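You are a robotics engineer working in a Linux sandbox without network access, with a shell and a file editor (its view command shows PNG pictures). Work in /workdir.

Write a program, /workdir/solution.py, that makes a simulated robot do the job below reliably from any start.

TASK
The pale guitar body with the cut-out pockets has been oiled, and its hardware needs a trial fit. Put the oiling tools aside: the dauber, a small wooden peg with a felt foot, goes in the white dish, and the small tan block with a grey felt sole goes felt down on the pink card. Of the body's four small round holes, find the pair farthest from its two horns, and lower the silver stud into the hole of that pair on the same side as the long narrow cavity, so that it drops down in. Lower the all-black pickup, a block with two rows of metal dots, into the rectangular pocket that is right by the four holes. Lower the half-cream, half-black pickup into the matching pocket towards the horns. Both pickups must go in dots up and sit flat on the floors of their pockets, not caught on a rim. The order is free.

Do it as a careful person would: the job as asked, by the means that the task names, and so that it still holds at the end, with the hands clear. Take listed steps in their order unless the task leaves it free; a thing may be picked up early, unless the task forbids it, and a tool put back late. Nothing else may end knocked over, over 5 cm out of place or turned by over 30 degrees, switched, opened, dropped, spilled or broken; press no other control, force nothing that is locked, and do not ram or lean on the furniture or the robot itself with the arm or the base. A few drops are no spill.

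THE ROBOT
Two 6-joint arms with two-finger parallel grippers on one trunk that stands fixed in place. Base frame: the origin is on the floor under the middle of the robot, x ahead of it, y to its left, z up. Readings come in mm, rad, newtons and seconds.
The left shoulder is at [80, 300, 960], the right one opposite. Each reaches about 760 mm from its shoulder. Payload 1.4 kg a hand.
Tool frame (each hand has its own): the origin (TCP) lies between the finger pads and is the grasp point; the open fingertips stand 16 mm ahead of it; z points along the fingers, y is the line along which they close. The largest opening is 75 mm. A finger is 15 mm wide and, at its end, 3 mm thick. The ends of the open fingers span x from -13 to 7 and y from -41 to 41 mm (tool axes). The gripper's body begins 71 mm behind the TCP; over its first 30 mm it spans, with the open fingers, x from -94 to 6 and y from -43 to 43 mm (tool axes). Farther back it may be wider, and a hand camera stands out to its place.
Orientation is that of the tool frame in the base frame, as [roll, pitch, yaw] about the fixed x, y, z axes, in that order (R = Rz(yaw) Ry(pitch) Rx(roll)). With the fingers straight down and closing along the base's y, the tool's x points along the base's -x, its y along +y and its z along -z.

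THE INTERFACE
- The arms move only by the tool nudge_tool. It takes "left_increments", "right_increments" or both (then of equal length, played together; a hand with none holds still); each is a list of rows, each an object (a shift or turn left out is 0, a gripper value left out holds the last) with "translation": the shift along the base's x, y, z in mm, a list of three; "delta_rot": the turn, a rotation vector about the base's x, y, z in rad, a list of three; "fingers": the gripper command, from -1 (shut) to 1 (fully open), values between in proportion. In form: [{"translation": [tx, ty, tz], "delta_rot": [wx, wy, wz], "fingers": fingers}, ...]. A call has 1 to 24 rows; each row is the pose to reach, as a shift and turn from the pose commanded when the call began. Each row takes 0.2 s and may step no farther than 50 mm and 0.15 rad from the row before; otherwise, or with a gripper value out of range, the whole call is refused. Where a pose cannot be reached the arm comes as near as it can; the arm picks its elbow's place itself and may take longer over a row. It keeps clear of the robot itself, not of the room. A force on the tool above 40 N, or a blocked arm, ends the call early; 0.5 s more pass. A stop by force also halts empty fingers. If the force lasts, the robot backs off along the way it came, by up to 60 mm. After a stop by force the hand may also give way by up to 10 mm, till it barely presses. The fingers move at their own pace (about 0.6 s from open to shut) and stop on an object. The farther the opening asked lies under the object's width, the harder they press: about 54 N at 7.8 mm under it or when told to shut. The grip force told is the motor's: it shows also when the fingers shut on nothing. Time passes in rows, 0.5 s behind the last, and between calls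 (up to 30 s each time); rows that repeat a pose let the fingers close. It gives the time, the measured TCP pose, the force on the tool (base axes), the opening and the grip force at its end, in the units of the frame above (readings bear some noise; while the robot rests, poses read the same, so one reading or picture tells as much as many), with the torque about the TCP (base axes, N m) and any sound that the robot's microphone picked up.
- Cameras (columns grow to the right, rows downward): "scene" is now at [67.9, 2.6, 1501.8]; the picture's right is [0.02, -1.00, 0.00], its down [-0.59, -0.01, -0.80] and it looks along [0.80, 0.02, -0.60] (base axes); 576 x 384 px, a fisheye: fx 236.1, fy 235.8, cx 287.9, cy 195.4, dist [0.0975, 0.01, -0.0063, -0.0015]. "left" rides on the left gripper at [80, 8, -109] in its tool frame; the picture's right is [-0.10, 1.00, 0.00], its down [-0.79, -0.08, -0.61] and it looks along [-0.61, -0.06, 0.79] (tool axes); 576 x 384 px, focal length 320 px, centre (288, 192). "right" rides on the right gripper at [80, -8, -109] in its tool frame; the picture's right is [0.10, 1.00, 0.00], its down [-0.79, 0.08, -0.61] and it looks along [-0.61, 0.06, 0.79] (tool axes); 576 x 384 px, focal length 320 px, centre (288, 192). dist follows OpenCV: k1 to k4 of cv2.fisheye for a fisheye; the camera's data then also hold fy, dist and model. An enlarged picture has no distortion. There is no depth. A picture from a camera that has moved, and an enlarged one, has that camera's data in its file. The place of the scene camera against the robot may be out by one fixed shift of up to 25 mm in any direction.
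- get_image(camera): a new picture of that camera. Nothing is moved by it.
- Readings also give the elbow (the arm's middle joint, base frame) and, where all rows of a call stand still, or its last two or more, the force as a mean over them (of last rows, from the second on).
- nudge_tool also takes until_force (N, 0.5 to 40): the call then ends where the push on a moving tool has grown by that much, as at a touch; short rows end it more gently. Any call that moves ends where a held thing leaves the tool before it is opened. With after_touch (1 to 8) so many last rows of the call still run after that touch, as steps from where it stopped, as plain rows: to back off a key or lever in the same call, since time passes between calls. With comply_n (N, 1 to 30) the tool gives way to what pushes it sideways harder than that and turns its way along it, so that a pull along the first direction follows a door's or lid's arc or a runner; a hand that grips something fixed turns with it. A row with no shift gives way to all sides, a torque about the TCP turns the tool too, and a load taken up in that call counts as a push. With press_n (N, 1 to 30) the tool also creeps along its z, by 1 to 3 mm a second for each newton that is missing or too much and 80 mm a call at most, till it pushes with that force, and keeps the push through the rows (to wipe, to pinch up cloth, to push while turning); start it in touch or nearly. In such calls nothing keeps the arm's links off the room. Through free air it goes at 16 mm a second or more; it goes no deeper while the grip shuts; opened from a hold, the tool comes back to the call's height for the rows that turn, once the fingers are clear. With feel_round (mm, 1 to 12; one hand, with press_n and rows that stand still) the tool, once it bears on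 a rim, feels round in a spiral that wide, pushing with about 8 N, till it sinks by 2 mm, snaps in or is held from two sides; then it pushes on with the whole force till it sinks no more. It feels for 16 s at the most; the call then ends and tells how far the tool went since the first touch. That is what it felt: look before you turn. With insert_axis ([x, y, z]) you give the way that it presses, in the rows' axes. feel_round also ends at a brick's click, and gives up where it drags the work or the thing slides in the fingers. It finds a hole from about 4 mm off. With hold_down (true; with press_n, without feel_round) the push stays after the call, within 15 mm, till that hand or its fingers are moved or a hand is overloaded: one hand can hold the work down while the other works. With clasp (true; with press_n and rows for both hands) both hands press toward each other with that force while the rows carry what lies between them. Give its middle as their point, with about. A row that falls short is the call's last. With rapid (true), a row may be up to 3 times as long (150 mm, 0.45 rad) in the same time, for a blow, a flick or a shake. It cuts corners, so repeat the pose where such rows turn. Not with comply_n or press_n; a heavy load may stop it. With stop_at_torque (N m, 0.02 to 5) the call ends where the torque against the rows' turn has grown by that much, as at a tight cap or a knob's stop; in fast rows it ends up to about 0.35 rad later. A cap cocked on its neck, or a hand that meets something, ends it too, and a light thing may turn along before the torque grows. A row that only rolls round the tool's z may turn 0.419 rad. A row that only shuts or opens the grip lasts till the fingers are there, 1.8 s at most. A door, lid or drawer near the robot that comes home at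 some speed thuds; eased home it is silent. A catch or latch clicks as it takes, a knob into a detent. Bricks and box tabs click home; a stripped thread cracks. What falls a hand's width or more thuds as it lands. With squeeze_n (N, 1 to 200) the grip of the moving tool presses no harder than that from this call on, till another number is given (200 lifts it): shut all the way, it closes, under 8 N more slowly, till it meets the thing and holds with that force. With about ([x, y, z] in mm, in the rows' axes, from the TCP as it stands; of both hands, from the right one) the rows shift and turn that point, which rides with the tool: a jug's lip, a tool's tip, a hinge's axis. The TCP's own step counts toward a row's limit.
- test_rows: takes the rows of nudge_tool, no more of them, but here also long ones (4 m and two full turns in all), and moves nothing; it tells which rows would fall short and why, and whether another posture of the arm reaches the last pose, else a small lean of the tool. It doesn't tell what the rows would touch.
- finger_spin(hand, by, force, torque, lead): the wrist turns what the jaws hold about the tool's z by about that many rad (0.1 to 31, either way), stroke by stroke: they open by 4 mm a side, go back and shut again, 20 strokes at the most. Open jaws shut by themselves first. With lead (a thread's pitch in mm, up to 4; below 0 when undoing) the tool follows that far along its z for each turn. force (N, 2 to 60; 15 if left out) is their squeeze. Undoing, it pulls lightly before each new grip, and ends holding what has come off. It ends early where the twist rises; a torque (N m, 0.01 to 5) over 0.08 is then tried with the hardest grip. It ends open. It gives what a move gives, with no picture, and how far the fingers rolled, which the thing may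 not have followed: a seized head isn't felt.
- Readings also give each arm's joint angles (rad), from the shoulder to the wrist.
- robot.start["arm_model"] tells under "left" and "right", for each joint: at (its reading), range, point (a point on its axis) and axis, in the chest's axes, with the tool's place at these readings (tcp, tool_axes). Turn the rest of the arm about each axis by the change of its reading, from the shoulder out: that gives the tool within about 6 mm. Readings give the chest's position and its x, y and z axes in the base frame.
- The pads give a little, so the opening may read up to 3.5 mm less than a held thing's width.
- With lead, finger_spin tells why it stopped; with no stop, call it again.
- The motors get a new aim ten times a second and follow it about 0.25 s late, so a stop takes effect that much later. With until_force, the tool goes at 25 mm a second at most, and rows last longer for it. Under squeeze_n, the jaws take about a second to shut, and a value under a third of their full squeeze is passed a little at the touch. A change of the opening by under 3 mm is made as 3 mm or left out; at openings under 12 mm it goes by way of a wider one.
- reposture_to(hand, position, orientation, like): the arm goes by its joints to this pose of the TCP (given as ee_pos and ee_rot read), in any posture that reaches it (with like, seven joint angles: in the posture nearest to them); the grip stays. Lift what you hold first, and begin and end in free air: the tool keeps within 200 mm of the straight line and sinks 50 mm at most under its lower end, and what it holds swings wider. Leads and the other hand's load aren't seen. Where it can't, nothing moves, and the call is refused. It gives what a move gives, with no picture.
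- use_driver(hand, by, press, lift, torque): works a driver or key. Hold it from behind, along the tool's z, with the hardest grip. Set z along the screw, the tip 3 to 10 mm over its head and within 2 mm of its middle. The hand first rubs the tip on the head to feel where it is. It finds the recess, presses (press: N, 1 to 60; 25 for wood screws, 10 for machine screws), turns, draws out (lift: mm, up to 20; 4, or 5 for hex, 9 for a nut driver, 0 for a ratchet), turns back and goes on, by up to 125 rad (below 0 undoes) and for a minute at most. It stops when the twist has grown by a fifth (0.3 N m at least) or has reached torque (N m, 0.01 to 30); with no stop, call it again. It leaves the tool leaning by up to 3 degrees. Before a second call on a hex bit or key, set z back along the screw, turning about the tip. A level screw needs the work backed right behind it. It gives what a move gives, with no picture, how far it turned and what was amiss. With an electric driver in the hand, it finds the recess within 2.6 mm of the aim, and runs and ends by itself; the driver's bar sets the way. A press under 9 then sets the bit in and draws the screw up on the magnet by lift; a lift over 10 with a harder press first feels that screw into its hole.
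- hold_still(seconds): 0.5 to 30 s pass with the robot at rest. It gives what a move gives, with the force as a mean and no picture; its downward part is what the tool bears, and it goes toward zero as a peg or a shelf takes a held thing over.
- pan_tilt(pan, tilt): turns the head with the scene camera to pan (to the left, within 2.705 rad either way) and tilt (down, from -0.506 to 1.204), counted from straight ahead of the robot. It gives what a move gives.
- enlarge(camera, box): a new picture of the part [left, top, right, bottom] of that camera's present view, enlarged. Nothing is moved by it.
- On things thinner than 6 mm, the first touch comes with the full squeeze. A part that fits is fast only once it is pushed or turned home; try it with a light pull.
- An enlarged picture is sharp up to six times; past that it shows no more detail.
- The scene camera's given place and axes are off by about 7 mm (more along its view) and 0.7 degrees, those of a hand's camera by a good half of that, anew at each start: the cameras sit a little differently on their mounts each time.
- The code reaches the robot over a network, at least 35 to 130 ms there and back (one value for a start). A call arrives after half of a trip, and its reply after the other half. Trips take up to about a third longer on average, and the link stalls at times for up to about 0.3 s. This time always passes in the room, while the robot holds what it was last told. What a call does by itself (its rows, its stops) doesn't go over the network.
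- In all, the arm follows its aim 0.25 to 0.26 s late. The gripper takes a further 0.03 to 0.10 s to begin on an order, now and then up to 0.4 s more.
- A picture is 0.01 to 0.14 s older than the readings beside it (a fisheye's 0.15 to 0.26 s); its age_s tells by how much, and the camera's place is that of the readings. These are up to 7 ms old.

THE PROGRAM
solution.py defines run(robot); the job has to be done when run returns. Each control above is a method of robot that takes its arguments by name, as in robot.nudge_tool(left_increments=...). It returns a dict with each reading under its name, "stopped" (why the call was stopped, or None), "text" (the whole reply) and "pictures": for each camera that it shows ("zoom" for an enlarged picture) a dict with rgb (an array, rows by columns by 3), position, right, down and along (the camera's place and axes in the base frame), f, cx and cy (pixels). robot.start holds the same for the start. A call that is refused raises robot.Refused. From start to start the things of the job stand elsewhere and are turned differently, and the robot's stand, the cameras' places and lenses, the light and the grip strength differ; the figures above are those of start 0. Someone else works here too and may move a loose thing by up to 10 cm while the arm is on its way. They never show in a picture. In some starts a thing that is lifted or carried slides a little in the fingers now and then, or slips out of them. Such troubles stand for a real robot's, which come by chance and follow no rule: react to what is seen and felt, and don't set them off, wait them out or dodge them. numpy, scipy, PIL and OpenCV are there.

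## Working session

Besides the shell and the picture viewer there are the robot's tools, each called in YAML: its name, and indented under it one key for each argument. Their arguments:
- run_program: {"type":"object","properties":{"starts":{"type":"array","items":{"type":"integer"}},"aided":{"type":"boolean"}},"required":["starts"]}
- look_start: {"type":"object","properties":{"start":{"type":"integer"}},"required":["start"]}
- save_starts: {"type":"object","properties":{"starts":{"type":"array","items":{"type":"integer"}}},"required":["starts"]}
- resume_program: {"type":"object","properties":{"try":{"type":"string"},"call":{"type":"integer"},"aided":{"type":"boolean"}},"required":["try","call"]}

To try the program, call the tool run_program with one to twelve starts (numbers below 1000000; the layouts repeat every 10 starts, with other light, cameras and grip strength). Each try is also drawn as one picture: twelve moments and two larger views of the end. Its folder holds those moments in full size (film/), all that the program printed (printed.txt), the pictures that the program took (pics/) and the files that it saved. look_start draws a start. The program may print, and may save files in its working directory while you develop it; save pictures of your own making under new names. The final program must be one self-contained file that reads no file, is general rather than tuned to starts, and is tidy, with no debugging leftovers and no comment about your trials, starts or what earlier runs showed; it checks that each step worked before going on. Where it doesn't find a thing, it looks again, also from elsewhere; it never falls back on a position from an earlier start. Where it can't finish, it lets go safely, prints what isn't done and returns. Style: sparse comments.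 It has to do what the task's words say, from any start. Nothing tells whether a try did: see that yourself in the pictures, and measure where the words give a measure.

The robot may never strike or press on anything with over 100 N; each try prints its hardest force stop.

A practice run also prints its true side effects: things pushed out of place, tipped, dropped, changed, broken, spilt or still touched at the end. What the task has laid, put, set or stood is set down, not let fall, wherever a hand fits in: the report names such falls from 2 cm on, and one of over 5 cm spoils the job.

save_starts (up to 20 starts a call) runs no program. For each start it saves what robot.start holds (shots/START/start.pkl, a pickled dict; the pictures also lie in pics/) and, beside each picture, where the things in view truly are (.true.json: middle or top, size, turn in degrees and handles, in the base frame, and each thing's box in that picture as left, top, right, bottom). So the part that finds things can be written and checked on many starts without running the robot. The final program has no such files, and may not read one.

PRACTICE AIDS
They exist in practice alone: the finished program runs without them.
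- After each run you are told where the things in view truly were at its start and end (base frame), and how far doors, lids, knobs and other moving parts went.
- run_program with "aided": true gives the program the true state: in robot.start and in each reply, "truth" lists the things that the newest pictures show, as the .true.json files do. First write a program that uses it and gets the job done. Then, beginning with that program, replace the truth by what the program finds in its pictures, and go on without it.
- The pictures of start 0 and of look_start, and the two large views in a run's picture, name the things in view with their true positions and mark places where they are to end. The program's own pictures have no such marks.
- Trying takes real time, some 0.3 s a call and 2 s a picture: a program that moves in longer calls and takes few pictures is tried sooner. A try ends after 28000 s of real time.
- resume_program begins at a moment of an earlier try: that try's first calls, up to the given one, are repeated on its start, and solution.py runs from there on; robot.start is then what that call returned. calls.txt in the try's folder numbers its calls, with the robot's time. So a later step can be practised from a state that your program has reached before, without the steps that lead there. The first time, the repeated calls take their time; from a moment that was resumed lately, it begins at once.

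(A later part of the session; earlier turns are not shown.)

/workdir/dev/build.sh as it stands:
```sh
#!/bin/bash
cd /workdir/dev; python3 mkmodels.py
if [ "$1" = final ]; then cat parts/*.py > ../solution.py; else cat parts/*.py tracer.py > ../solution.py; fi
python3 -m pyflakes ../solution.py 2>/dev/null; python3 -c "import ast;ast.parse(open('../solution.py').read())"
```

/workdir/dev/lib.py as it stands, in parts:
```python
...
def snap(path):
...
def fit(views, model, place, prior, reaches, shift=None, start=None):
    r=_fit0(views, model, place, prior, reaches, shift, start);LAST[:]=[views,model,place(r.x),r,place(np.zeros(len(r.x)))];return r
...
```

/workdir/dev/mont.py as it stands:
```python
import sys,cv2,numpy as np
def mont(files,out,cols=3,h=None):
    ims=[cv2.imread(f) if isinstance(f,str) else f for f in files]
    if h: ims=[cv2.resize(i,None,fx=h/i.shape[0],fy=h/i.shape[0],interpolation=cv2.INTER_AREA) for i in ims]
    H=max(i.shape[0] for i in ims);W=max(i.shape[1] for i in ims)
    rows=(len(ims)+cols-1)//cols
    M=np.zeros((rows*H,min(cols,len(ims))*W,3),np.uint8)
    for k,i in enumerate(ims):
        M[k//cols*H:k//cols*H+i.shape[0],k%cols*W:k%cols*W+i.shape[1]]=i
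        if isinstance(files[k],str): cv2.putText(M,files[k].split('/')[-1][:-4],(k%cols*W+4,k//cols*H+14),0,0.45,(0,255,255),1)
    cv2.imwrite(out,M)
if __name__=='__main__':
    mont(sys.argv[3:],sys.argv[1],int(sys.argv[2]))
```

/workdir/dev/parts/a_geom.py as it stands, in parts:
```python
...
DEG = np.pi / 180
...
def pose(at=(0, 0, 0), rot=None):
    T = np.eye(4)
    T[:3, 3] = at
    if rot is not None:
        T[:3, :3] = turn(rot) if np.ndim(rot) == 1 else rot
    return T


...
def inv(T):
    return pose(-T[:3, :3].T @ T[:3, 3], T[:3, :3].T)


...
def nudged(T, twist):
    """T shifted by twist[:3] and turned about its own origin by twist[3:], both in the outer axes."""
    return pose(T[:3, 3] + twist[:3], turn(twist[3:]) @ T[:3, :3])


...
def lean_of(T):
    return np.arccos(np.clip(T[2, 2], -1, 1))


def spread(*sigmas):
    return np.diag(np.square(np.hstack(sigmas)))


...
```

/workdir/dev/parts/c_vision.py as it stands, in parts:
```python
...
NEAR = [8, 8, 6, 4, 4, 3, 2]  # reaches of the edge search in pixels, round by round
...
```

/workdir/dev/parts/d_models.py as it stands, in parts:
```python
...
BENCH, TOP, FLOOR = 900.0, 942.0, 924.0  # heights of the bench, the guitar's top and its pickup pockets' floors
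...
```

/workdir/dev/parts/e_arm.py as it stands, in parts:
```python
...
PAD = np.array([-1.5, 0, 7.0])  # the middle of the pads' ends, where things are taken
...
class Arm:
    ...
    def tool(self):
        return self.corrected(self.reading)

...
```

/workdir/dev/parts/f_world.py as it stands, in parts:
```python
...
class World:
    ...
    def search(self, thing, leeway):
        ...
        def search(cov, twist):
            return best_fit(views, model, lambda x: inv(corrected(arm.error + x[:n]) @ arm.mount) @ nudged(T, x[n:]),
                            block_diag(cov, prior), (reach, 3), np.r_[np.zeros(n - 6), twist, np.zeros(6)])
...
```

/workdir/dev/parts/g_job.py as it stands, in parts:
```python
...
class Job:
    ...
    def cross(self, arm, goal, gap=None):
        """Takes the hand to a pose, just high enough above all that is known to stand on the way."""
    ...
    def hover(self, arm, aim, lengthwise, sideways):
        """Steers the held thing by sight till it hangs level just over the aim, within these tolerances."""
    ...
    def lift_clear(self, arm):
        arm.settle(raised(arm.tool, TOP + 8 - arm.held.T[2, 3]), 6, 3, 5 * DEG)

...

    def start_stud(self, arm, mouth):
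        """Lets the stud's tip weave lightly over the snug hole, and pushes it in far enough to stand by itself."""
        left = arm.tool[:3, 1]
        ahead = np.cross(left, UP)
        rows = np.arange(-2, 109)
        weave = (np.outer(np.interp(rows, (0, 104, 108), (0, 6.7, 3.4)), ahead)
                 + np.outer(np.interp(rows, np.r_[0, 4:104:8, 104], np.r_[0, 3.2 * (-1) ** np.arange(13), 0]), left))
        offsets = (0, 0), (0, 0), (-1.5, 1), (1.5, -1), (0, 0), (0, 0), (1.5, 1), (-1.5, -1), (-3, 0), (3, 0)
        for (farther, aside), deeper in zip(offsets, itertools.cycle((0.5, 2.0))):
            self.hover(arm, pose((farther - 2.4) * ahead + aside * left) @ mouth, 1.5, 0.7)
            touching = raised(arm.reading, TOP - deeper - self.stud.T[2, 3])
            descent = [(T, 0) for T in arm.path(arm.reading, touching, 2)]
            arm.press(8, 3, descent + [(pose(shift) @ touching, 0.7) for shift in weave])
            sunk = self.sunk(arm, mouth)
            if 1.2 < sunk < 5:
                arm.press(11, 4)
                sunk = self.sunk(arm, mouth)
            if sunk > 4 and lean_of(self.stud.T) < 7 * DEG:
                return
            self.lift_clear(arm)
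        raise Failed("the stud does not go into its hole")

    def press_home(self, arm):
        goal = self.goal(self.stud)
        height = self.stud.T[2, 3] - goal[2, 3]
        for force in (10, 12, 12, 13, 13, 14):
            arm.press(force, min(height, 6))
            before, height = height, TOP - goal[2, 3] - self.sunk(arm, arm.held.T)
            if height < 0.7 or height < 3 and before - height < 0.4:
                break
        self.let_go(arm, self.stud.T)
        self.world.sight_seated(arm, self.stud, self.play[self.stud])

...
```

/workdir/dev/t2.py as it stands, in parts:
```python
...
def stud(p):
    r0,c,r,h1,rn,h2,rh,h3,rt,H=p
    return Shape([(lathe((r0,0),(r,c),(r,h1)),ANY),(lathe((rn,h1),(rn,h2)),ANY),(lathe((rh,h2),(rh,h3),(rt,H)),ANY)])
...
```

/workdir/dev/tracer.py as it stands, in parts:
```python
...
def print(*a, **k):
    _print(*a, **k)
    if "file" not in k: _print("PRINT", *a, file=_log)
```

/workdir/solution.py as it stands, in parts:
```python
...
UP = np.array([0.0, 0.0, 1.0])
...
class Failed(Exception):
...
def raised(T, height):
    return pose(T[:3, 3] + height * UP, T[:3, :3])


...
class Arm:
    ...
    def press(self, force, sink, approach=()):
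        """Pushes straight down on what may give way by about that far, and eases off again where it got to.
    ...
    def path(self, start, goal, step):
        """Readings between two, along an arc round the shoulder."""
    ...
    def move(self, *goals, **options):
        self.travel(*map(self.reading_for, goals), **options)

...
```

```bash
cd /workdir/dev; cat > t29.py <<'EOF'
from lib import *
import re,multiprocessing as mp,lib
cv2.setNumThreads(1)
def cases(d):
    out=[];n=None
    for l in open(d+'/trace.txt'):
        m=re.match(r'\s+held.*?#(\d+) share',l)
        if m: n=int(m[1])
        if l.startswith('TRUE') and n:
            m=re.search(r"stud', \[([^\]]*)\], (\d+)\).*hole', \[([^\]]*)\]",l)
            if m: out.append((d,n,int(m[2]),np.array(m[1].split(','),float)-np.array(m[3].split(','),float)))
            n=None
    return out
SW=np.arange(-18,19,3)
def scan(c):
    d,n,tilt,rel=c
    name,w,(arm,view),k=snap(f'{d}/snap_{n:03d}.pkl')
    thing,pivot=arm.held,pose(PAD);own=inv(pivot)@arm.first_hold
    model=w.model(thing,arm.tool@arm.hold)
    rows=[]
    mm=int(view.f/130)
    for s in SW:
        sw=pose(rot=np.array([0,s*DEG,0]))
        place=lambda x: inv(arm.mount)@nudged(pivot,x)@sw@own
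        r=fit([view],model,place,spread([1.5,0.5,1.5],np.array([1.2,0.15,1.2])*DEG),[mm+2]*2+NEAR[2:])
        T=arm.tool@nudged(pivot,r.x)@sw@own
        rows.append([r.merit,r.share,lean_of(T)/DEG,r.x[0],r.x[2],T[2,3]-TOP])
    return c,np.array(rows)
if __name__=='__main__':
    C=sum((cases(d) for d in sorted(glob.glob('/workdir/runs/045*'))),[])
    C=[c for i,c in enumerate(C) if c[2]<4 or i%8==0]
    with mp.Pool(2) as P: R=P.map(scan,C,4)
    pickle.dump(R,open('sw.pkl','wb'))
    for c,r in R[::2]:
        b=r[:,0].argmax()
        print(c[0][-2:],c[1],'tilt',c[2],'z %.0f'%(c[3][2]-44),'best sw',SW[b],'lean %.0f'%r[b,2],'xz',r[b,3:5],'over %.1f'%r[b,5],(100*r[:,0]).astype(int))
EOF
time python3 t29.py
```

```text
44 17 tilt 2 z 7 best sw 0 lean 1 xz [-0.72  0.03] over 10.4 [63 66 72 83 85 85 86 85 83 72 75 76 70]
44 21 tilt 1 z 7 best sw 3 lean 3 xz [-1.11  0.41] over 6.4 [58 62 69 80 81 81 81 83 83 80 77 76 64]
44 25 tilt 1 z 1 best sw 18 lean 18 xz [-0.5  0.7] over 2.3 [62 65 72 76 77 74 70 70 76 77 79 80 93]
44 33 tilt 7 z 30 best sw -6 lean 5 xz [-1.39  1.25] over 28.0 [61 74 73 74 76 61 61 60 60 57 57 52 46]
44 65 tilt 10 z -2 best sw 15 lean 15 xz [-0.41  1.23] over -2.4 [74 70 69 67 69 76 76 78 80 80 78 90  0]
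44 97 tilt 9 z 4 best sw -12 lean 11 xz [-0.01 -0.06] over 3.6 [79 85 85 80 80 79 76 76 73 68 68 63 81]
44 129 tilt 9 z 3 best sw 18 lean 19 xz [0.03 0.8 ] over 2.9 [77 78 77 77 75 76 77 76 80 78 78 73 84]
44 161 tilt 11 z 4 best sw -12 lean 12 xz [-0.45  0.53] over 3.6 [81 81 81 75 75 76 72 71 69 68 65 64 67]
44 193 tilt 11 z 6 best sw -9 lean 9 xz [-1.23  1.13] over 5.0 [79 79 78 80 63 63 62 60 61 57 51 47 46]
44 225 tilt 11 z -2 best sw 15 lean 15 xz [0.05 0.56] over -2.9 [74 76 76 78 77 80 82 81 83 83 75 88  0]
44 257 tilt 10 z 13 best sw -9 lean 7 xz [-1.39  1.35] over 13.1 [83 81 83 84 67 68 67 65 66 57 54 50 47]
44 289 tilt 11 z 13 best sw -12 lean 12 xz [-0.55  0.63] over 13.6 [76 76 76 76 61 61 60 60 57 51 45 41 42]
44 321 tilt 11 z 12 best sw -9 lean 8 xz [-1.38  1.31] over 11.3 [78 78 77 80 62 62 62 61 59 52 49 44 42]
55 19 tilt 1 z 9 best sw -9 lean 10 xz [ 1.23 -0.65] over 8.4 [71 76 79 94 92 92 76 74 75 75 72 71 70]
55 23 tilt 0 z 3 best sw -9 lean 9 xz [ 1.27 -0.65] over 2.7 [68 72 75 85 83 82 77 77 80 82 79 77 77]
55 27 tilt 0 z -7 best sw 6 lean 6 xz [-0.3   0.29] over -6.3 [74 76 77 74 72 73 72 74 77 77 73 73 75]
55 31 tilt 1 z -6 best sw -6 lean 4 xz [-0.01 -0.51] over -5.1 [68 72 71 74 75 69 68 71 70 71 70 69 74]
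55 35 tilt 3 z -5 best sw 6 lean 11 xz [-0.6   1.16] over -4.8 [64 63 62 68 63 64 64 68 69 67 65 66 64]
55 39 tilt 3 z -4 best sw -18 lean 10 xz [ 0.13 -1.13] over -2.3 [67 63 63 62 62 55 55 55 54 53 47 42 47]
55 51 tilt 14 z 46 best sw -15 lean 19 xz [0.28 0.26] over 46.2 [74 77 74 57 56 56 57 54 48 44 49 43 43]
55 83 tilt 9 z 1 best sw -18 lean 17 xz [ 1.83 -0.88] over 1.5 [82 80 72 70 71 70 69 68 66 65 58 52 48]
55 115 tilt 10 z 3 best sw 9 lean 9 xz [-1.43  1.72] over 3.0 [82 82 74 72 70 78 82 83 82 83 56 38 31]
55 147 tilt 8 z -1 best sw -18 lean 16 xz [ 0.48 -0.17] over -0.4 [74 67 70 67 67 66 67 67 65 64 58 60 58]
55 179 tilt 10 z 9 best sw -15 lean 15 xz [0.48 0.33] over 8.8 [90 93 93 74 72 70 71 69 68 68 59 55 52]
55 211 tilt 10 z 10 best sw -18 lean 19 xz [ 2.   -1.09] over 10.7 [93 93 91 71 72 71 72 71 68 67 60 56 53]
55 243 tilt 9 z 6 best sw -15 lean 15 xz [0.43 0.46] over 5.5 [92 92 91 70 77 77 77 79 78 75 68 63 51]
55 275 tilt 9 z 3 best sw -18 lean 18 xz [ 1.86 -0.95] over 3.0 [88 87 86 71 81 82 85 86 80 74 61 59 53]
55 307 tilt 9 z 7 best sw -15 lean 15 xz [0.5  0.39] over 5.8 [94 95 91 80 81 79 73 72 68 63 62 64 59]
56 19 tilt 0 z 11 best sw 0 lean 1 xz [-0.12  0.  ] over 10.2 [70 76 79 80 96 96 98 96 94 90 76 83 84]
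56 23 tilt 0 z 3 best sw 0 lean 1 xz [-0.03 -0.11] over 3.2 [70 78 81 81 90 90 92 91 88 85 76 81 84]
56 27 tilt 3 z -3 best sw 18 lean 20 xz [-0.8  1.3] over -0.6 [76 78 74 72 74 73 72 69 69 72 72 79 80]
56 53 tilt 15 z 11 best sw -12 lean 12 xz [-0.59  0.55] over 7.5 [80 95 95 88 75 74 69 65 64 61 54 51 49]
56 85 tilt 13 z 6 best sw -12 lean 12 xz [-0.66  0.63] over 6.1 [79 93 94 78 73 70 68 71 73 65 63 61 60]
56 117 tilt 12 z 16 best sw -15 lean 14 xz [ 1.1  -1.41] over 16.2 [79 95 94 92 75 72 71 69 62 61 54 52 49]
56 149 tilt 14 z 1 best sw -12 lean 12 xz [-0.35  0.26] over 0.7 [77 83 83 79 70 79 79 80 67 65 61 57 53]
56 181 tilt 13 z 7 best sw -15 lean 15 xz [ 1.24 -1.6 ] over 8.0 [78 94 93 91 73 71 69 66 68 66 57 51 52]
56 213 tilt 11 z -2 best sw -15 lean 13 xz [ 0.41 -0.67] over -0.4 [75 78 75 72 69 69 68 65 62 65 63 55 53]
56 245 tilt 13 z 5 best sw -15 lean 15 xz [ 1.37 -1.73] over 6.2 [75 90 90 87 70 72 72 71 69 71 71 67 65]
58 19 tilt 1 z 7 best sw -6 lean 5 xz [ 1.25 -0.86] over 6.0 [66 73 77 77 94 90 91 82 82 82 81 80 81]
58 23 tilt 1 z 1 best sw 3 lean 3 xz [-0.73  0.66] over 2.8 [62 68 75 76 89 86 87 90 81 79 80 80 75]
58 27 tilt 1 z 4 best sw -6 lean 5 xz [ 1.35 -1.03] over 3.5 [60 70 74 76 88 85 83 85 76 74 75 73 72]
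58 31 tilt 1 z -4 best sw 3 lean 5 xz [-0.41  0.38] over -3.8 [62 62 71 76 77 77 80 86 82 81 81 81 78]
58 35 tilt 0 z -3 best sw 15 lean 19 xz [-0.77  1.32] over -1.3 [72 72 71 70 71 71 71 64 65 64 69 75 73]
58 41 tilt 7 z 24 best sw -9 lean 3 xz [-1.3   1.58] over 21.3 [80 92 96 96 74 74 72 68 64 57 56 52 51]
58 73 tilt 11 z 15 best sw -9 lean 8 xz [-1.04  1.22] over 17.0 [78 92 94 95 78 74 72 70 68 61 57 54 53]
58 105 tilt 11 z 2 best sw -6 lean 6 xz [0.02 1.26] over 1.4 [73 74 81 80 84 76 79 75 70 65 61 60 57]
58 137 tilt 10 z 2 best sw -9 lean 8 xz [-0.52  0.76] over 2.4 [74 74 84 84 80 77 75 71 69 65 58 53 51]
58 169 tilt 10 z 26 best sw -12 lean 12 xz [ 0.87 -0.72] over 28.2 [75 77 89 87 85 69 61 64 64 58 53 53 49]
58 201 tilt 10 z 8 best sw -12 lean 12 xz [ 0.95 -0.78] over 8.0 [75 77 91 90 90 71 70 75 74 73 66 60 57]
58 233 tilt 10 z 10 best sw -9 lean 9 xz [-0.37  0.68] over 10.3 [78 79 93 93 91 73 72 71 69 63 61 62 49]
58 265 tilt 11 z 17 best sw -12 lean 13 xz [ 1.13 -1.03] over 17.7 [72 73 89 88 86 71 69 67 66 62 56 52 46]
58 297 tilt 10 z 1 best sw -6 lean 6 xz [-0.74  0.97] over 1.9 [72 72 82 84 84 82 68 71 68 66 59 57 50]
62 17 tilt 1 z 11 best sw 3 lean 3 xz [0.3  1.46] over 14.1 [64 70 73 75 76 77 77 96 94 83 83 84 83]
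62 21 tilt 0 z 6 best sw 3 lean 3 xz [0.29 1.53] over 5.7 [61 67 73 74 74 75 75 93 91 82 83 83 82]
62 25 tilt 0 z 0 best sw 6 lean 5 xz [-0.11  1.65] over 1.8 [63 68 72 73 73 74 72 78 84 74 77 77 74]
62 29 tilt 1 z 10 best sw 9 lean 10 xz [-0.09 -0.08] over 12.2 [64 68 75 75 75 74 75 78 82 87 86 86 82]
62 33 tilt 1 z 0 best sw 12 lean 12 xz [-0.01  0.72] over 2.4 [57 64 71 73 71 69 72 72 70 73 76 74 72]
62 37 tilt 0 z -3 best sw 12 lean 12 xz [-0.1   1.13] over -1.9 [57 65 73 76 81 78 78 77 80 81 83 81 83]
62 63 tilt 12 z 0 best sw -12 lean 12 xz [1.11 0.38] over 1.2 [73 75 88 79 79 75 75 78 78 73 70 67 63]
62 95 tilt 12 z 7 best sw -12 lean 12 xz [ 1.43 -0.58] over 8.4 [74 75 89 87 88 88 70 71 68 67 62 59 55]
62 127 tilt 11 z 2 best sw -6 lean 6 xz [-0.06  0.77] over 1.1 [75 75 71 83 84 82 75 74 75 70 68 63 65]
62 159 tilt 11 z 2 best sw -9 lean 10 xz [0.77 0.23] over 2.9 [76 76 79 86 84 85 73 73 72 79 73 72 72]
62 191 tilt 10 z 2 best sw -9 lean 9 xz [0.56 1.16] over 1.2 [71 74 69 91 81 78 71 85 83 82 74 72 65]
82 17 tilt 1 z 14 best sw 0 lean 1 xz [ 0.74 -0.25] over 16.7 [60 65 69 72 75 79 90 88 87 85 83 83 77]
82 21 tilt 0 z 5 best sw 0 lean 0 xz [ 0.71 -0.18] over 5.5 [56 61 68 73 72 88 91 91 86 81 80 77 80]
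82 25 tilt 0 z 1 best sw 0 lean 0 xz [ 1.08 -0.98] over 2.4 [51 57 65 70 71 84 84 83 81 80 81 81 82]
82 29 tilt 1 z 13 best sw 0 lean 1 xz [ 0.69 -0.08] over 13.4 [60 72 77 82 85 95 97 97 93 91 77 74 76]
82 33 tilt 1 z 0 best sw 3 lean 3 xz [ 0.64 -0.21] over 1.7 [50 58 66 67 69 73 79 81 76 72 74 72 71]
82 49 tilt 10 z 5 best sw -12 lean 13 xz [ 1.68 -1.3 ] over 6.8 [67 74 89 88 87 75 75 76 75 73 68 59 54]
82 81 tilt 11 z 2 best sw -12 lean 11 xz [ 1.29 -0.56] over 3.6 [70 77 86 86 73 80 83 82 83 72 67 63 58]
82 113 tilt 10 z 1 best sw -12 lean 11 xz [ 1.58 -0.88] over 2.1 [75 75 83 82 78 80 74 72 68 67 66 64 57]
82 145 tilt 10 z 5 best sw -12 lean 12 xz [ 1.8  -1.13] over 6.3 [73 73 89 89 82 75 75 71 67 58 61 59 65]
82 177 tilt 9 z 0 best sw 6 lean 6 xz [-0.87  0.98] over 3.2 [63 74 79 79 75 67 77 77 80 78 69 63 57]
82 209 tilt 9 z 15 best sw -9 lean 10 xz [ 1.16 -0.34] over 16.5 [65 79 84 95 93 79 74 73 73 71 69 68 62]
82 241 tilt 8 z 2 best sw -9 lean 9 xz [ 1.52 -0.85] over 3.3 [64 65 73 84 84 80 77 78 81 81 71 69 65]
real	0m30.676s
user	0m58.505s
sys	0m0.401s
```

```bash
cd /workdir/dev; cat > t30.py <<'EOF'
from t29 import *
SW=np.array([0,-4,-8,-12,4,8,12])
def scan2(c):
    d,n,tilt,rel=c
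    name,w,(arm,view),k=snap(f'{d}/snap_{n:03d}.pkl')
    thing,pivot=arm.held,pose(PAD);own=inv(pivot)@arm.first_hold
    model=w.model(thing,arm.tool@arm.hold)
    down=np.r_[-arm.tool[2,:3],0,0,0]
    rows=[];mm=int(view.f/130)
    for s in SW:
        sw=pose(rot=np.array([0,s*DEG,0]))
        place=lambda x: inv(arm.mount)@nudged(pivot,x)@sw@own
        rs=[fit([view],model,place,spread([3,0.5,3],np.array([1.2,0.15,1.2])*DEG),[mm+2]*2+NEAR[2:],start=sl*down) for sl in (-1.5,0,1.5,3)]
        r=max(rs,key=lambda r:r.merit-np.linalg.norm(r.x[:3])/50)
        T=arm.tool@nudged(pivot,r.x)@sw@own
        rows.append([r.merit,np.linalg.norm(r.x[:3]),lean_of(T)/DEG,T[2,3]-TOP])
    return c,np.array(rows)
if __name__=='__main__':
    C=sum((cases(d) for d in sorted(glob.glob('/workdir/runs/04[45]*'))),[])
    C=[c for c in C if c[3][2]-44>5]
    C=[c for i,c in enumerate(C) if c[2]<4 or i%6==0]
    with mp.Pool(2) as P: R=P.map(scan2,C,4)
    pickle.dump(R,open('sw2.pkl','wb'))
    for c,r in R[::2]:
        sc=r[:,0]-r[:,1]/50-0.004*abs(SW);b=sc.argmax()
        print(c[0][-10:],c[1],'tilt',c[2],'z %.0f'%(c[3][2]-44),'sw',SW[b],'lean %.0f'%r[b,2],(100*r[:,0]).astype(int),r[:,1].round(1))
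EOF
time python3 t30.py
python3 - <<'EOF'
import re,glob,numpy as np
for d in sorted(glob.glob('/workdir/runs/045*')):
    E=[]
    for l in open(d+'/trace.txt'):
        if l.startswith('TRIAL'):
            a,b=[np.array(x.split(),float) for x in re.findall(r'\[([^\]]*)\]',l)];E.append(a-b)
    E=np.array(E);print(d[-2:],'first',E[0].round(1),'later',np.nanmean(E[2:],0).round(1),np.nanstd(E[2:],0).round(1))
EOF
```

```text
44_start62 17 tilt 1 z 12 sw 0 lean 0 [98 98 97 93 98 91 92] [1.2 1.4 3.8 3.5 2.7 3.6 3.9]
44_start62 67 tilt 9 z 8 sw -8 lean 9 [90 92 95 93 90 81 80] [1.3 3.  0.8 2.9 2.3 3.1 3.9]
44_start82 19 tilt 1 z 11 sw 0 lean 1 [97 96 97 88 95 90 89] [1.4 1.5 3.3 2.1 3.1 4.2 5.9]
44_start82 101 tilt 11 z 10 sw -12 lean 13 [75 92 94 96 73 71 67] [3.1 4.9 2.5 1.4 3.9 3.8 2.6]
45_start44 19 tilt 1 z 7 sw 0 lean 1 [84 83 80 78 84 82 81] [0.8 1.9 0.9 1.3 1.5 2.5 2.9]
45_start44 41 tilt 8 z 6 sw -12 lean 12 [68 80 83 84 73 71 70] [2.1 1.7 1.1 0.7 3.8 0.1 0.3]
45_start44 89 tilt 10 z 21 sw -8 lean 8 [60 68 73 69 69 66 52] [1.9 2.  0.8 0.1 4.3 5.  1.7]
45_start44 133 tilt 11 z 15 sw -8 lean 8 [68 78 80 79 75 69 70] [3.8 2.5 1.2 1.4 4.8 5.4 5.4]
45_start44 181 tilt 11 z 6 sw -12 lean 12 [67 67 82 81 73 65 60] [2.3 1.5 2.5 0.7 4.5 1.9 1.5]
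45_start44 229 tilt 12 z 14 sw -8 lean 8 [63 73 74 75 71 63 62] [4.1 2.8 1.4 1.2 4.9 4.8 5. ]
45_start44 287 tilt 11 z 19 sw 0 lean 1 [73 73 78 75 70 65 55] [2.3 2.2 2.9 1.1 2.6 2.9 2.7]
45_start55 17 tilt 1 z 7 sw 0 lean 1 [88 87 86 85 85 83 81] [0.8 0.4 1.5 2.2 2.  0.8 1.6]
45_start55 57 tilt 11 z 27 sw -12 lean 13 [70 88 90 92 68 67 59] [2.8 4.8 2.4 1.1 3.2 2.5 1.2]
45_start55 109 tilt 10 z 18 sw -12 lean 12 [81 87 92 93 70 68 63] [3.8 2.6 2.2 1.2 3.3 2.7 1.9]
45_start55 159 tilt 10 z 8 sw -8 lean 8 [83 84 94 93 71 70 62] [4.3 2.6 1.4 1.5 3.5 2.4 1.3]
45_start55 211 tilt 10 z 10 sw -8 lean 9 [86 83 91 92 71 69 63] [4.4 2.4 1.8 1.6 3.5 2.2 1.8]
45_start55 267 tilt 9 z 16 sw -8 lean 8 [87 87 93 94 72 70 63] [4.7 3.1 1.9 1.6 3.3 2.2 1.6]
45_start56 17 tilt 1 z 15 sw 0 lean 1 [96 96 95 88 96 91 91] [0.2 1.6 3.8 2.8 1.7 3.1 4.1]
45_start56 41 tilt 11 z 13 sw -8 lean 9 [89 94 97 96 88 88 76] [2.3 3.7 1.3 1.7 3.2 4.1 4.6]
45_start56 95 tilt 15 z 17 sw -12 lean 13 [69 84 91 93 67 65 64] [3.2 3.8 4.  0.4 3.3 4.1 2.5]
45_start56 143 tilt 13 z 18 sw -12 lean 12 [88 90 95 97 85 69 67] [4.2 2.7 3.6 0.7 5.  3.4 2.4]
45_start56 191 tilt 14 z 19 sw -12 lean 13 [71 79 90 91 68 64 64] [3.1 3.4 3.4 0.5 4.  4.5 4.1]
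45_start56 233 tilt 13 z 12 sw -12 lean 12 [85 85 94 96 75 69 69] [3.3 2.  3.1 0.2 3.6 4.1 4.3]
45_start58 19 tilt 1 z 7 sw 0 lean 1 [91 89 92 89 87 82 81] [0.5 1.3 1.5 2.6 1.6 0.9 1.3]
45_start58 73 tilt 11 z 15 sw -12 lean 11 [74 84 94 94 74 73 64] [3.6 3.4 2.5 0.6 4.3 4.6 3.5]
45_start58 119 tilt 12 z 15 sw -12 lean 13 [81 83 91 91 79 68 64] [2.9 1.6 2.1 1.  4.  3.6 3. ]
45_start58 171 tilt 10 z 21 sw -8 lean 8 [76 90 92 92 72 68 70] [3.4 4.2 1.7 1.4 4.1 4.1 4.5]
45_start58 217 tilt 11 z 15 sw -8 lean 9 [82 83 90 91 81 68 66] [2.7 1.3 1.5 1.7 4.  3.6 3.5]
45_start58 265 tilt 11 z 17 sw -8 lean 9 [79 87 89 89 74 69 65] [2.6 3.9 1.3 1.8 4.2 4.3 3.8]
45_start62 17 tilt 1 z 11 sw 0 lean 1 [98 98 96 94 96 79 83] [1.4 2.3 4.5 4.9 2.2 1.  0.6]
45_start62 21 tilt 0 z 6 sw 0 lean 0 [96 96 92 92 94 83 83] [1.4 2.2 2.9 4.9 2.2 1.5 0.5]
45_start62 29 tilt 1 z 10 sw 0 lean 1 [97 96 96 94 96 82 85] [1.4 2.2 4.4 4.6 2.3 3.4 1. ]
45_start62 71 tilt 12 z 17 sw -12 lean 12 [89 89 95 97 89 78 70] [3.  1.4 3.6 1.4 3.8 2.1 2.2]
45_start62 117 tilt 11 z 16 sw -12 lean 12 [90 89 97 98 88 87 76] [1.7 0.8 2.8 1.5 2.7 3.4 3.7]
45_start62 157 tilt 11 z 7 sw -12 lean 13 [86 85 94 95 86 80 76] [1.6 0.8 2.5 1.7 2.2 2.8 3.6]
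45_start62 205 tilt 10 z 13 sw -8 lean 9 [89 94 99 98 88 88 82] [3.2 3.4 2.  2.1 4.3 2.1 2.3]
45_start82 19 tilt 0 z 11 sw 0 lean 0 [93 88 90 89 89 88 88] [1.3 1.6 3.  5.4 0.6 0.9 2.5]
45_start82 31 tilt 1 z 13 sw 0 lean 1 [97 94 95 87 96 92 90] [0.8 3.1 5.  4.2 1.5 2.8 4.1]
45_start82 77 tilt 12 z 6 sw -8 lean 9 [76 77 84 87 73 74 72] [2.8 1.8 0.9 1.4 0.6 2.2 3.2]
45_start82 143 tilt 9 z 10 sw -8 lean 7 [77 87 90 91 71 69 65] [2.1 2.7 0.3 2.4 3.1 3.9 3.9]
45_start82 199 tilt 10 z 19 sw -8 lean 9 [78 91 94 92 76 71 69] [1.5 3.2 0.7 3.2 2.5 3.4 4. ]
44 first [0.8 0.1 0.5] later [ 1.6  0.9 -0.4] [1.1 0.6 0.7]
55 first [0.4 0.2 0.6] later [0.3 0.4 0.1] [1.2 0.3 1. ]
56 first [-0.4  0.3  0.3] later [0.4 0.8 0.1] [0.9 0.5 1.1]
58 first [0.6 0.5 0.1] later [1.4 0.5 0.4] [1.  0.3 0.9]
62 first [0. 0. 0.] later [-0.3 -0.1  0.4] [1.  0.5 1.4]
82 first [-0.8 -0.4  1.8] later [-0.4  0.6  0.8] [1.3 0.3 1.2]
real	0m24.074s
user	0m46.888s
sys	0m0.167s
```

```bash
cd /workdir/dev; cat > /tmp/e.py <<'EOF'
import re
p='/workdir/dev/parts/g_job.py'
s=open(p).read()
a=s.index("    def start_stud(");b=s.index("    def press_home(")
new='''    def start_stud(self, arm, mouth):
        """Lets the stud's tip weave lightly over the snug hole, and pushes it in far enough to stand by itself."""
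        left = arm.tool[:3, 1]
        ahead = np.cross(left, UP)
        rows = np.arange(-2, 109)
        weave = (np.outer(np.interp(rows, (0, 104, 108), (0, 7.5, 4)), ahead)
                 + np.outer(np.interp(rows, np.r_[0, 4:104:8, 104], np.r_[0, 3.2 * (-1) ** np.arange(13), 0]), left))
        offsets = ((0, 0), (0, 0), (0, 0), (-1.5, 1), (1.5, -1), (-1.5, -1), (1.5, 1))
        for (farther, aside), deeper in zip(2 * offsets, itertools.cycle((2, 3.5, 1))):
            self.hover(arm, pose((farther - 3) * ahead + aside * left) @ mouth, 1.5, 0.7)
            touching = raised(arm.reading, TOP - deeper - self.stud.T[2, 3])
            descent = [(T, 0) for T in arm.path(arm.reading, touching, 2)]
            arm.press(8, 3, descent + [(pose(shift) @ touching, 0.7) for shift in weave])
            sunk, gain = self.sunk(arm, mouth), np.inf
            for force in (11, 12, 13):  # in doubt, push on: pulling it out of the hole would swing it in the fingers
                if -2 < sunk < 5 and (sunk > 2 or gain > 1):
                    arm.press(force, 4)
                    gain = self.sunk(arm, mouth) - sunk
                    sunk += gain
            if sunk > 4 and lean_of(self.stud.T) < 10 * DEG:
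                return
            self.lift_clear(arm)
        raise Failed("the stud does not go into its hole")

'''
open(p,'w').write(s[:a]+new+s[b:])
EOF
python3 /tmp/e.py; ./build.sh; awk 'length>120' parts/*.py
cat > exp20.py <<'EOF'
_start=Job.start_stud
_done=[False]
def start_stud(self,arm,mouth):
    if not _done[0]:
        _done[0]=True
        left=arm.tool[:3,1];ahead=np.cross(left,UP);rows=np.arange(-2,109)
        weave = (np.outer(np.interp(rows, (0, 104, 108), (0, 7.5, 4)), ahead)
                 + np.outer(np.interp(rows, np.r_[0, 4:104:8, 104], np.r_[0, 3.2 * (-1) ** np.arange(13), 0]), left))
        for k in range(5):
            self.hover(arm, pose(-3 * ahead) @ mouth, 1.5, 0.7)
            touching = raised(arm.reading, TOP - 2 - self.stud.T[2, 3])
            descent = [(T, 0) for T in arm.path(arm.reading, touching, 2)]
            arm.press(8, 3, descent + [(pose(shift) @ touching, 0.7) for shift in weave])
            sunk=self.sunk(arm,mouth)
            for _ in range(6):
                arm.move(raised(arm.tool,12))
                if self.sunk(arm,mouth)<-6: break
            if sunk>1: break
        print('pulled out after',k+1)
    _start(self,arm,mouth)
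Job.start_stud=start_stud
_init=Job.__init__
def init(self,robot):
    _init(self,robot);self.order=[self.stud]
Job.__init__=init
EOF
cat parts/*.py tracer.py exp20.py > ../solution.py
```

```text
(no output)
```

run_program:
  starts: [82,62,53,55,58,56]
  aided: true

```text
start 82: the program ran to its end; ended at 386 s after 389 calls; force stops 0; side effects: none; picture: runs/046_start82/film.png
truly, at the start (base frame, mm): lower tailpiece hole top [522.0, 28.0, 916.0], turned -15.0 degrees; felt oil dauber middle [564.0, -163.0, 943.0], turned -90.0 degrees; felt waxing block middle [530.0, 140.0, 958.0], turned -90.0 degrees; black pickup middle [474.0, 311.0, 910.0], turned -49.0 degrees; bridge pickup pocket top [563.0, -55.0, 924.0], turned -90.0 degrees; cream striped pickup middle [460.0, -270.0, 910.0], turned -90.0 degrees; neck pickup pocket top [564.0, -153.0, 924.0], turned -90.0 degrees; tool drawer middle [600.0, 370.0, 740.0], slid to 0.0 (shut 0.0, open 360.0); hardware drawer middle [600.0, -410.0, 740.0], slid to 0.0 (shut 0.0, open 360.0); guitar body middle [569.0, -56.0, 921.0], turned -90.0 degrees; drilled stud holder middle [705.0, -400.0, 911.0], turned -108.0 degrees; clamp drawer middle [600.0, -20.0, 740.0], slid to 0.0 (shut 0.0, open 360.0)
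truly, at the end (base frame, mm): bridge stud middle [511.0, 20.0, 947.0], turned -56.0 degrees; lower tailpiece hole top [521.0, 28.0, 916.0], turned -15.0 degrees; felt oil dauber middle [564.0, -163.0, 943.0], turned -90.0 degrees; white oil dish middle [538.0, -420.0, 918.0], turned -34.0 degrees; felt waxing block middle [529.0, 139.0, 958.0], turned -90.0 degrees; build card middle [542.0, 436.0, 901.0], turned -59.0 degrees; black pickup middle [474.0, 311.0, 910.0], turned -49.0 degrees; bridge pickup pocket top [562.0, -56.0, 924.0], turned -90.0 degrees; cream striped pickup middle [460.0, -270.0, 910.0], turned -90.0 degrees; neck pickup pocket top [564.0, -153.0, 924.0], turned -90.0 degrees; wooden mallet middle [712.0, 505.0, 930.0], turned 88.0 degrees
truly, parts that move: tool drawer slides from 0 (shut) to 360 (open) mm: 0 at the start, 0 to 0 on the way, 0 at the end; hardware drawer slides from 0 (shut) to 360 (open) mm: 0 at the start, 0 to 0 on the way, 0 at the end; clamp drawer slides from 0 (shut) to 360 (open) mm: 0 at the start, 0 to 0 on the way, 0 at the end
pulled out after 1
the stud is not to be seen
the stud is not to be seen
the stud is not to be seen
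Not in place: stud

start 62: the program ran to its end; ended at 246 s after 247 calls; force stops 0; side effects: none; picture: runs/046_start62/film.png
truly, at the start (base frame, mm): bridge stud middle [550.0, -250.0, 918.0], turned -90.0 degrees; lower tailpiece hole top [522.0, 28.0, 916.0], turned -15.0 degrees; felt oil dauber middle [564.0, -163.0, 943.0], turned -90.0 degrees; felt waxing block middle [530.0, 140.0, 958.0], turned -90.0 degrees; build card middle [542.0, 436.0, 901.0], turned -59.0 degrees; black pickup middle [474.0, 311.0, 910.0], turned -49.0 degrees; bridge pickup pocket top [563.0, -55.0, 924.0], turned -90.0 degrees; cream striped pickup middle [460.0, -270.0, 910.0], turned -90.0 degrees; neck pickup pocket top [564.0, -153.0, 924.0], turned -90.0 degrees; tool drawer middle [600.0, 370.0, 740.0], slid to 0.0 (shut 0.0, open 360.0); hardware drawer middle [600.0, -410.0, 740.0], slid to 0.0 (shut 0.0, open 360.0); guitar body middle [569.0, -56.0, 921.0], turned -90.0 degrees; drilled stud holder middle [705.0, -400.0, 911.0], turned -108.0 degrees; clamp drawer middle [600.0, -20.0, 740.0], slid to 0.0 (shut 0.0, open 360.0)
truly, at the end (base frame, mm): bridge stud middle [521.0, 26.0, 956.0], turned -64.0 degrees; lower tailpiece hole top [522.0, 28.0, 916.0], turned -15.0 degrees; felt oil dauber middle [564.0, -163.0, 943.0], turned -90.0 degrees; white oil dish middle [538.0, -420.0, 918.0], turned -34.0 degrees; felt waxing block middle [530.0, 140.0, 958.0], turned -90.0 degrees; build card middle [542.0, 436.0, 901.0], turned -59.0 degrees; black pickup middle [474.0, 311.0, 910.0], turned -49.0 degrees; bridge pickup pocket top [563.0, -55.0, 924.0], turned -90.0 degrees; cream striped pickup middle [460.0, -270.0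, 910.0], turned -90.0 degrees; neck pickup pocket top [564.0, -153.0, 924.0], turned -90.0 degrees; wooden mallet middle [712.0, 505.0, 930.0], turned 88.0 degrees
truly, parts that move: tool drawer slides from 0 (shut) to 360 (open) mm: 0 at the start, 0 to 0 on the way, 0 at the end; hardware drawer slides from 0 (shut) to 360 (open) mm: 0 at the start, 0 to 0 on the way, 0 at the end; clamp drawer slides from 0 (shut) to 360 (open) mm: 0 at the start, 0 to 0 on the way, 0 at the end
pulled out after 1
the stud is not to be seen
the stud is not to be seen
the stud is not to be seen
Not in place: stud

start 53: the program ran to its end; ended at 655 s after 512 calls; force stops 0; side effects: none; picture: runs/046_start53/film.png
truly, at the start (base frame, mm): bridge stud middle [600.0, -200.0, 918.0], turned -90.0 degrees; lower tailpiece hole top [572.0, 78.0, 916.0], turned -15.0 degrees; felt oil dauber middle [614.0, -113.0, 943.0], turned -90.0 degrees; white oil dish middle [636.0, -332.0, 918.0], turned 49.0 degrees; felt waxing block middle [580.0, 190.0, 958.0], turned -90.0 degrees; build card middle [488.0, 367.0, 901.0], turned -72.0 degrees; bridge pickup pocket top [613.0, -5.0, 924.0], turned -90.0 degrees; cream striped pickup middle [510.0, -220.0, 910.0], turned -90.0 degrees; neck pickup pocket top [614.0, -103.0, 924.0], turned -90.0 degrees; hardware drawer middle [650.0, -360.0, 740.0], slid to 0.0 (shut 0.0, open 360.0); tool drawer middle [650.0, 420.0, 740.0], slid to 0.0 (shut 0.0, open 360.0); guitar body middle [619.0, -6.0, 921.0], turned -90.0 degrees; drilled stud holder middle [755.0, -350.0, 911.0], turned -108.0 degrees; clamp drawer middle [650.0, 30.0, 740.0], slid to 0.0 (shut 0.0, open 360.0)
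truly, at the end (base frame, mm): bridge stud middle [565.0, 73.0, 934.0], turned -62.0 degrees; lower tailpiece hole top [565.0, 73.0, 916.0], turned -14.0 degrees; felt oil dauber middle [612.0, -117.0, 943.0], turned -88.0 degrees; white oil dish middle [636.0, -332.0, 918.0], turned 49.0 degrees; felt waxing block middle [570.0, 185.0, 958.0], turned -89.0 degrees; build card middle [488.0, 367.0, 901.0], turned -72.0 degrees; black pickup middle [597.0, 404.0, 910.0], turned 96.0 degrees; bridge pickup pocket top [608.0, -9.0, 924.0], turned -88.0 degrees; cream striped pickup middle [510.0, -220.0, 910.0], turned -90.0 degrees; neck pickup pocket top [612.0, -107.0, 924.0], turned -88.0 degrees
truly, parts that move: hardware drawer slides from 0 (shut) to 360 (open) mm: 0 at the start, 0 to 0 on the way, 0 at the end; tool drawer slides from 0 (shut) to 360 (open) mm: 0 at the start, 0 to 0 on the way, 0 at the end; clamp drawer slides from 0 (shut) to 360 (open) mm: 0 at the start, 0 to 0 on the way, 0 at the end; rosewood board middle fret slides from 0 (shut) to 2 (open) mm: 0 at the start, 0 to 0 on the way, 0 at the end
pulled out after 1
the stud is not where it was
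the stud is not where it was
Everything is in place.

start 55: the program ran to its end; ended at 373 s after 321 calls; force stops 0; side effects: none; picture: runs/046_start55/film.png
truly, at the start (base frame, mm): lower tailpiece hole top [522.0, 28.0, 916.0], turned -15.0 degrees; felt oil dauber middle [564.0, -163.0, 943.0], turned -90.0 degrees; white oil dish middle [591.0, -431.0, 918.0], turned -80.0 degrees; felt waxing block middle [530.0, 140.0, 958.0], turned -90.0 degrees; build card middle [439.0, 428.0, 901.0], turned 177.0 degrees; black pickup middle [468.0, 315.0, 910.0], turned 127.0 degrees; bridge pickup pocket top [563.0, -55.0, 924.0], turned -90.0 degrees; cream striped pickup middle [460.0, -270.0, 910.0], turned -90.0 degrees; neck pickup pocket top [564.0, -153.0, 924.0], turned -90.0 degrees; tool drawer middle [600.0, 370.0, 740.0], slid to 0.0 (shut 0.0, open 360.0); hardware drawer middle [600.0, -410.0, 740.0], slid to 0.0 (shut 0.0, open 360.0); guitar body middle [569.0, -56.0, 921.0], turned -90.0 degrees; drilled stud holder middle [705.0, -400.0, 911.0], turned -108.0 degrees; clamp drawer middle [600.0, -20.0, 740.0], slid to 0.0 (shut 0.0, open 360.0)
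truly, at the end (base frame, mm): bridge stud middle [522.0, 28.0, 935.0], turned -61.0 degrees; lower tailpiece hole top [522.0, 28.0, 916.0], turned -15.0 degrees; felt oil dauber middle [564.0, -163.0, 943.0], turned -90.0 degrees; white oil dish middle [591.0, -431.0, 918.0], turned -80.0 degrees; felt waxing block middle [530.0, 140.0, 958.0], turned -90.0 degrees; build card middle [439.0, 428.0, 901.0], turned 177.0 degrees; black pickup middle [468.0, 315.0, 910.0], turned 127.0 degrees; bridge pickup pocket top [563.0, -55.0, 924.0], turned -90.0 degrees; cream striped pickup middle [460.0, -270.0, 910.0], turned -90.0 degrees; neck pickup pocket top [564.0, -153.0, 924.0], turned -90.0 degrees
truly, parts that move: tool drawer slides from 0 (shut) to 360 (open) mm: 0 at the start, 0 to 0 on the way, 0 at the end; hardware drawer slides from 0 (shut) to 360 (open) mm: 0 at the start, 0 to 0 on the way, 0 at the end; clamp drawer slides from 0 (shut) to 360 (open) mm: 0 at the start, 0 to 0 on the way, 0 at the end
pulled out after 2
Everything is in place.

start 58: the program ran to its end; ended at 249 s after 241 calls; force stops 0; side effects: none; picture: runs/046_start58/film.png
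truly, at the start (base frame, mm): bridge stud middle [550.0, -200.0, 918.0], turned -90.0 degrees; lower tailpiece hole top [522.0, 78.0, 916.0], turned -15.0 degrees; felt oil dauber middle [564.0, -113.0, 943.0], turned -90.0 degrees; felt waxing block middle [530.0, 190.0, 958.0], turned -90.0 degrees; build card middle [447.0, 302.0, 901.0], turned 76.0 degrees; black pickup middle [559.0, 351.0, 910.0], turned 31.0 degrees; bridge pickup pocket top [563.0, -5.0, 924.0], turned -90.0 degrees; cream striped pickup middle [460.0, -220.0, 910.0], turned -90.0 degrees; neck pickup pocket top [564.0, -103.0, 924.0], turned -90.0 degrees; hardware drawer middle [600.0, -360.0, 740.0], slid to 0.0 (shut 0.0, open 360.0); tool drawer middle [600.0, 420.0, 740.0], slid to 0.0 (shut 0.0, open 360.0); guitar body middle [569.0, -6.0, 921.0], turned -90.0 degrees; drilled stud holder middle [705.0, -350.0, 911.0], turned -108.0 degrees; clamp drawer middle [600.0, 30.0, 740.0], slid to 0.0 (shut 0.0, open 360.0)
truly, at the end (base frame, mm): bridge stud middle [521.0, 76.0, 956.0], turned -61.0 degrees; lower tailpiece hole top [522.0, 78.0, 916.0], turned -15.0 degrees; felt oil dauber middle [564.0, -113.0, 943.0], turned -90.0 degrees; white oil dish middle [584.0, -450.0, 918.0], turned 3.0 degrees; felt waxing block middle [530.0, 190.0, 958.0], turned -90.0 degrees; build card middle [447.0, 302.0, 901.0], turned 76.0 degrees; black pickup middle [559.0, 351.0, 910.0], turned 31.0 degrees; bridge pickup pocket top [563.0, -5.0, 924.0], turned -90.0 degrees; cream striped pickup middle [460.0, -220.0, 910.0], turned -90.0 degrees; neck pickup pocket top [564.0, -103.0, 924.0], turned -90.0 degrees; wooden mallet middle [712.0, 555.0, 930.0], turned 88.0 degrees
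truly, parts that move: hardware drawer slides from 0 (shut) to 360 (open) mm: 0 at the start, 0 to 0 on the way, 0 at the end; tool drawer slides from 0 (shut) to 360 (open) mm: 0 at the start, 0 to 0 on the way, 0 at the end; clamp drawer slides from 0 (shut) to 360 (open) mm: 0 at the start, 0 to 0 on the way, 0 at the end
pulled out after 1
the stud is not to be seen
the stud is not to be seen
the stud is not to be seen
Not in place: stud

start 56: the program ran to its end; ended at 315 s after 269 calls; force stops 0; side effects: none; picture: runs/046_start56/film.png
truly, at the start (base frame, mm): lower tailpiece hole top [572.0, -22.0, 916.0], turned -15.0 degrees; felt oil dauber middle [614.0, -213.0, 943.0], turned -90.0 degrees; felt waxing block middle [580.0, 90.0, 958.0], turned -90.0 degrees; build card middle [633.0, 349.0, 901.0], turned 88.0 degrees; black pickup middle [686.0, 230.0, 910.0], turned -19.0 degrees; bridge pickup pocket top [613.0, -105.0, 924.0], turned -90.0 degrees; neck pickup pocket top [614.0, -203.0, 924.0], turned -90.0 degrees; tool drawer middle [650.0, 320.0, 740.0], slid to 0.0 (shut 0.0, open 360.0); hardware drawer middle [650.0, -460.0, 740.0], slid to 0.0 (shut 0.0, open 360.0); guitar body middle [619.0, -106.0, 921.0], turned -90.0 degrees; clamp drawer middle [650.0, -70.0, 740.0], slid to 0.0 (shut 0.0, open 360.0); drilled stud holder middle [755.0, -450.0, 911.0], turned -108.0 degrees; wooden mallet middle [762.0, 455.0, 930.0], turned 88.0 degrees
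truly, at the end (base frame, mm): lower tailpiece hole top [572.0, -22.0, 916.0], turned -15.0 degrees; felt oil dauber middle [614.0, -213.0, 943.0], turned -90.0 degrees; white oil dish middle [636.0, -383.0, 918.0], turned -77.0 degrees; felt waxing block middle [580.0, 90.0, 958.0], turned -90.0 degrees; build card middle [633.0, 349.0, 901.0], turned 88.0 degrees; black pickup middle [686.0, 230.0, 910.0], turned -19.0 degrees; bridge pickup pocket top [613.0, -105.0, 924.0], turned -90.0 degrees; cream striped pickup middle [510.0, -320.0, 910.0], turned -90.0 degrees; neck pickup pocket top [614.0, -203.0, 924.0], turned -90.0 degrees
truly, parts that move: tool drawer slides from 0 (shut) to 360 (open) mm: 0 at the start, 0 to 0 on the way, 0 at the end; hardware drawer slides from 0 (shut) to 360 (open) mm: 0 at the start, 0 to 0 on the way, 0 at the end; clamp drawer slides from 0 (shut) to 360 (open) mm: 0 at the start, 0 to 0 on the way, 0 at the end
pulled out after 1
Everything is in place.
```

```bash
cd /workdir/dev; python3 - <<'EOF'
import re,glob
for pat in ('039','04[0-3]','046'):
  out=[]
  for d in sorted(glob.glob(f'/workdir/runs/{pat}*')):
    s='';f=None
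    for l in open(d+'/trace.txt'):
        if l.startswith('PRESS'): f=re.match(r'PRESS \[ *([\d.]+)',l)[1].rstrip('.')
        elif l.startswith('LOOK stud') and f:
            o=-float(re.search(r'over (\S+)',l)[1]); s+=(' |' if f=='8' else ' ')+'%.1f'%o; f=None
        elif l.startswith('start_stud ok'): break
    out.append(d[-2:]+':'+s)
  print(pat,';  '.join(out))
EOF
cat ed.py
```

```text
039 40: |1.2 |-0.9 |-0.7 |-0.8 |2.8 7.8;  41: |4.2 9.0;  43: |2.1 11.1;  44: |-0.1 |3.2 8.6;  46: |-3.4 |2.1 9.7;  47: |1.9 8.1;  48: |0.6 |-1.3 |-0.8 |-0.9 |-2.7 |2.9 7.2;  49: |1.4 7.6;  50: |3.9 12.0;  51:;  53: |1.6 9.9;  54: |2.4 10.9
04[0-3] 44: |0.2 |0.1 |-0.4 |2.8 7.2;  48: |3.1 9.1;  51: |4.1 9.8;  52: |2.1 8.4;  55: |0.8 |1.2 4.1;  56: |-3.0 |3.1 10.3;  57: |1.5 7.8;  60: |1.8 6.2;  58: |-0.7 |3.1 10.3;  59: |-2.8 |3.2 9.0;  61: |-0.9 |2.7 10.8;  62: |-1.5 |-6.7 |-2.4 |-0.3 |-0.4 |-2.1 |0.9 |-0.9 |-2.2 |-2.5 |1.4 7.0;  63: |1.3 6.8;  64: |4.0 12.2;  65: |1.4 8.1;  66: |2.3 5.2;  67: |4.7 9.8;  68: |4.2 9.8;  69: |1.6 6.5;  70: |2.4 6.5;  71: |1.4 7.6;  72: |4.3 8.1;  73: |1.8 6.3;  74: |2.0 5.0;  75: |1.4 6.4;  76: |4.2 15.6;  77: |1.5 8.0;  78: |2.1 7.0;  79: |1.9 11.3;  80: |3.5 8.8;  81: |2.0 10.1;  82: |1.2 |-1.6 |-1.9 |-1.1 |-1.5 |-1.1 |-6.1 |-1.6 |-1.9 |-2.9 |2.3 8.5
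046 53: |1.4 |1.5 3.7 5.2;  55: |-2.1 |3.5 |0.9 1.2 |2.1 3.5 4.0 5.0;  56: |3.2 |1.7 4.0 4.8 5.6;  58: |8.4 |2.5 5.1;  62: |4.4 |3.5 4.8 5.3;  82: |2.8 |-0.8 -0.2 |1.9 2.0 2.6 3.6 |-1.0 3.9 4.2 4.1
def sub(p,*pairs):
    s=open(p).read()
    for a,b in pairs:
        assert s.count(a)==1,(s.count(a),a)
        s=s.replace(a,b)
    open(p,'w').write(s)
```

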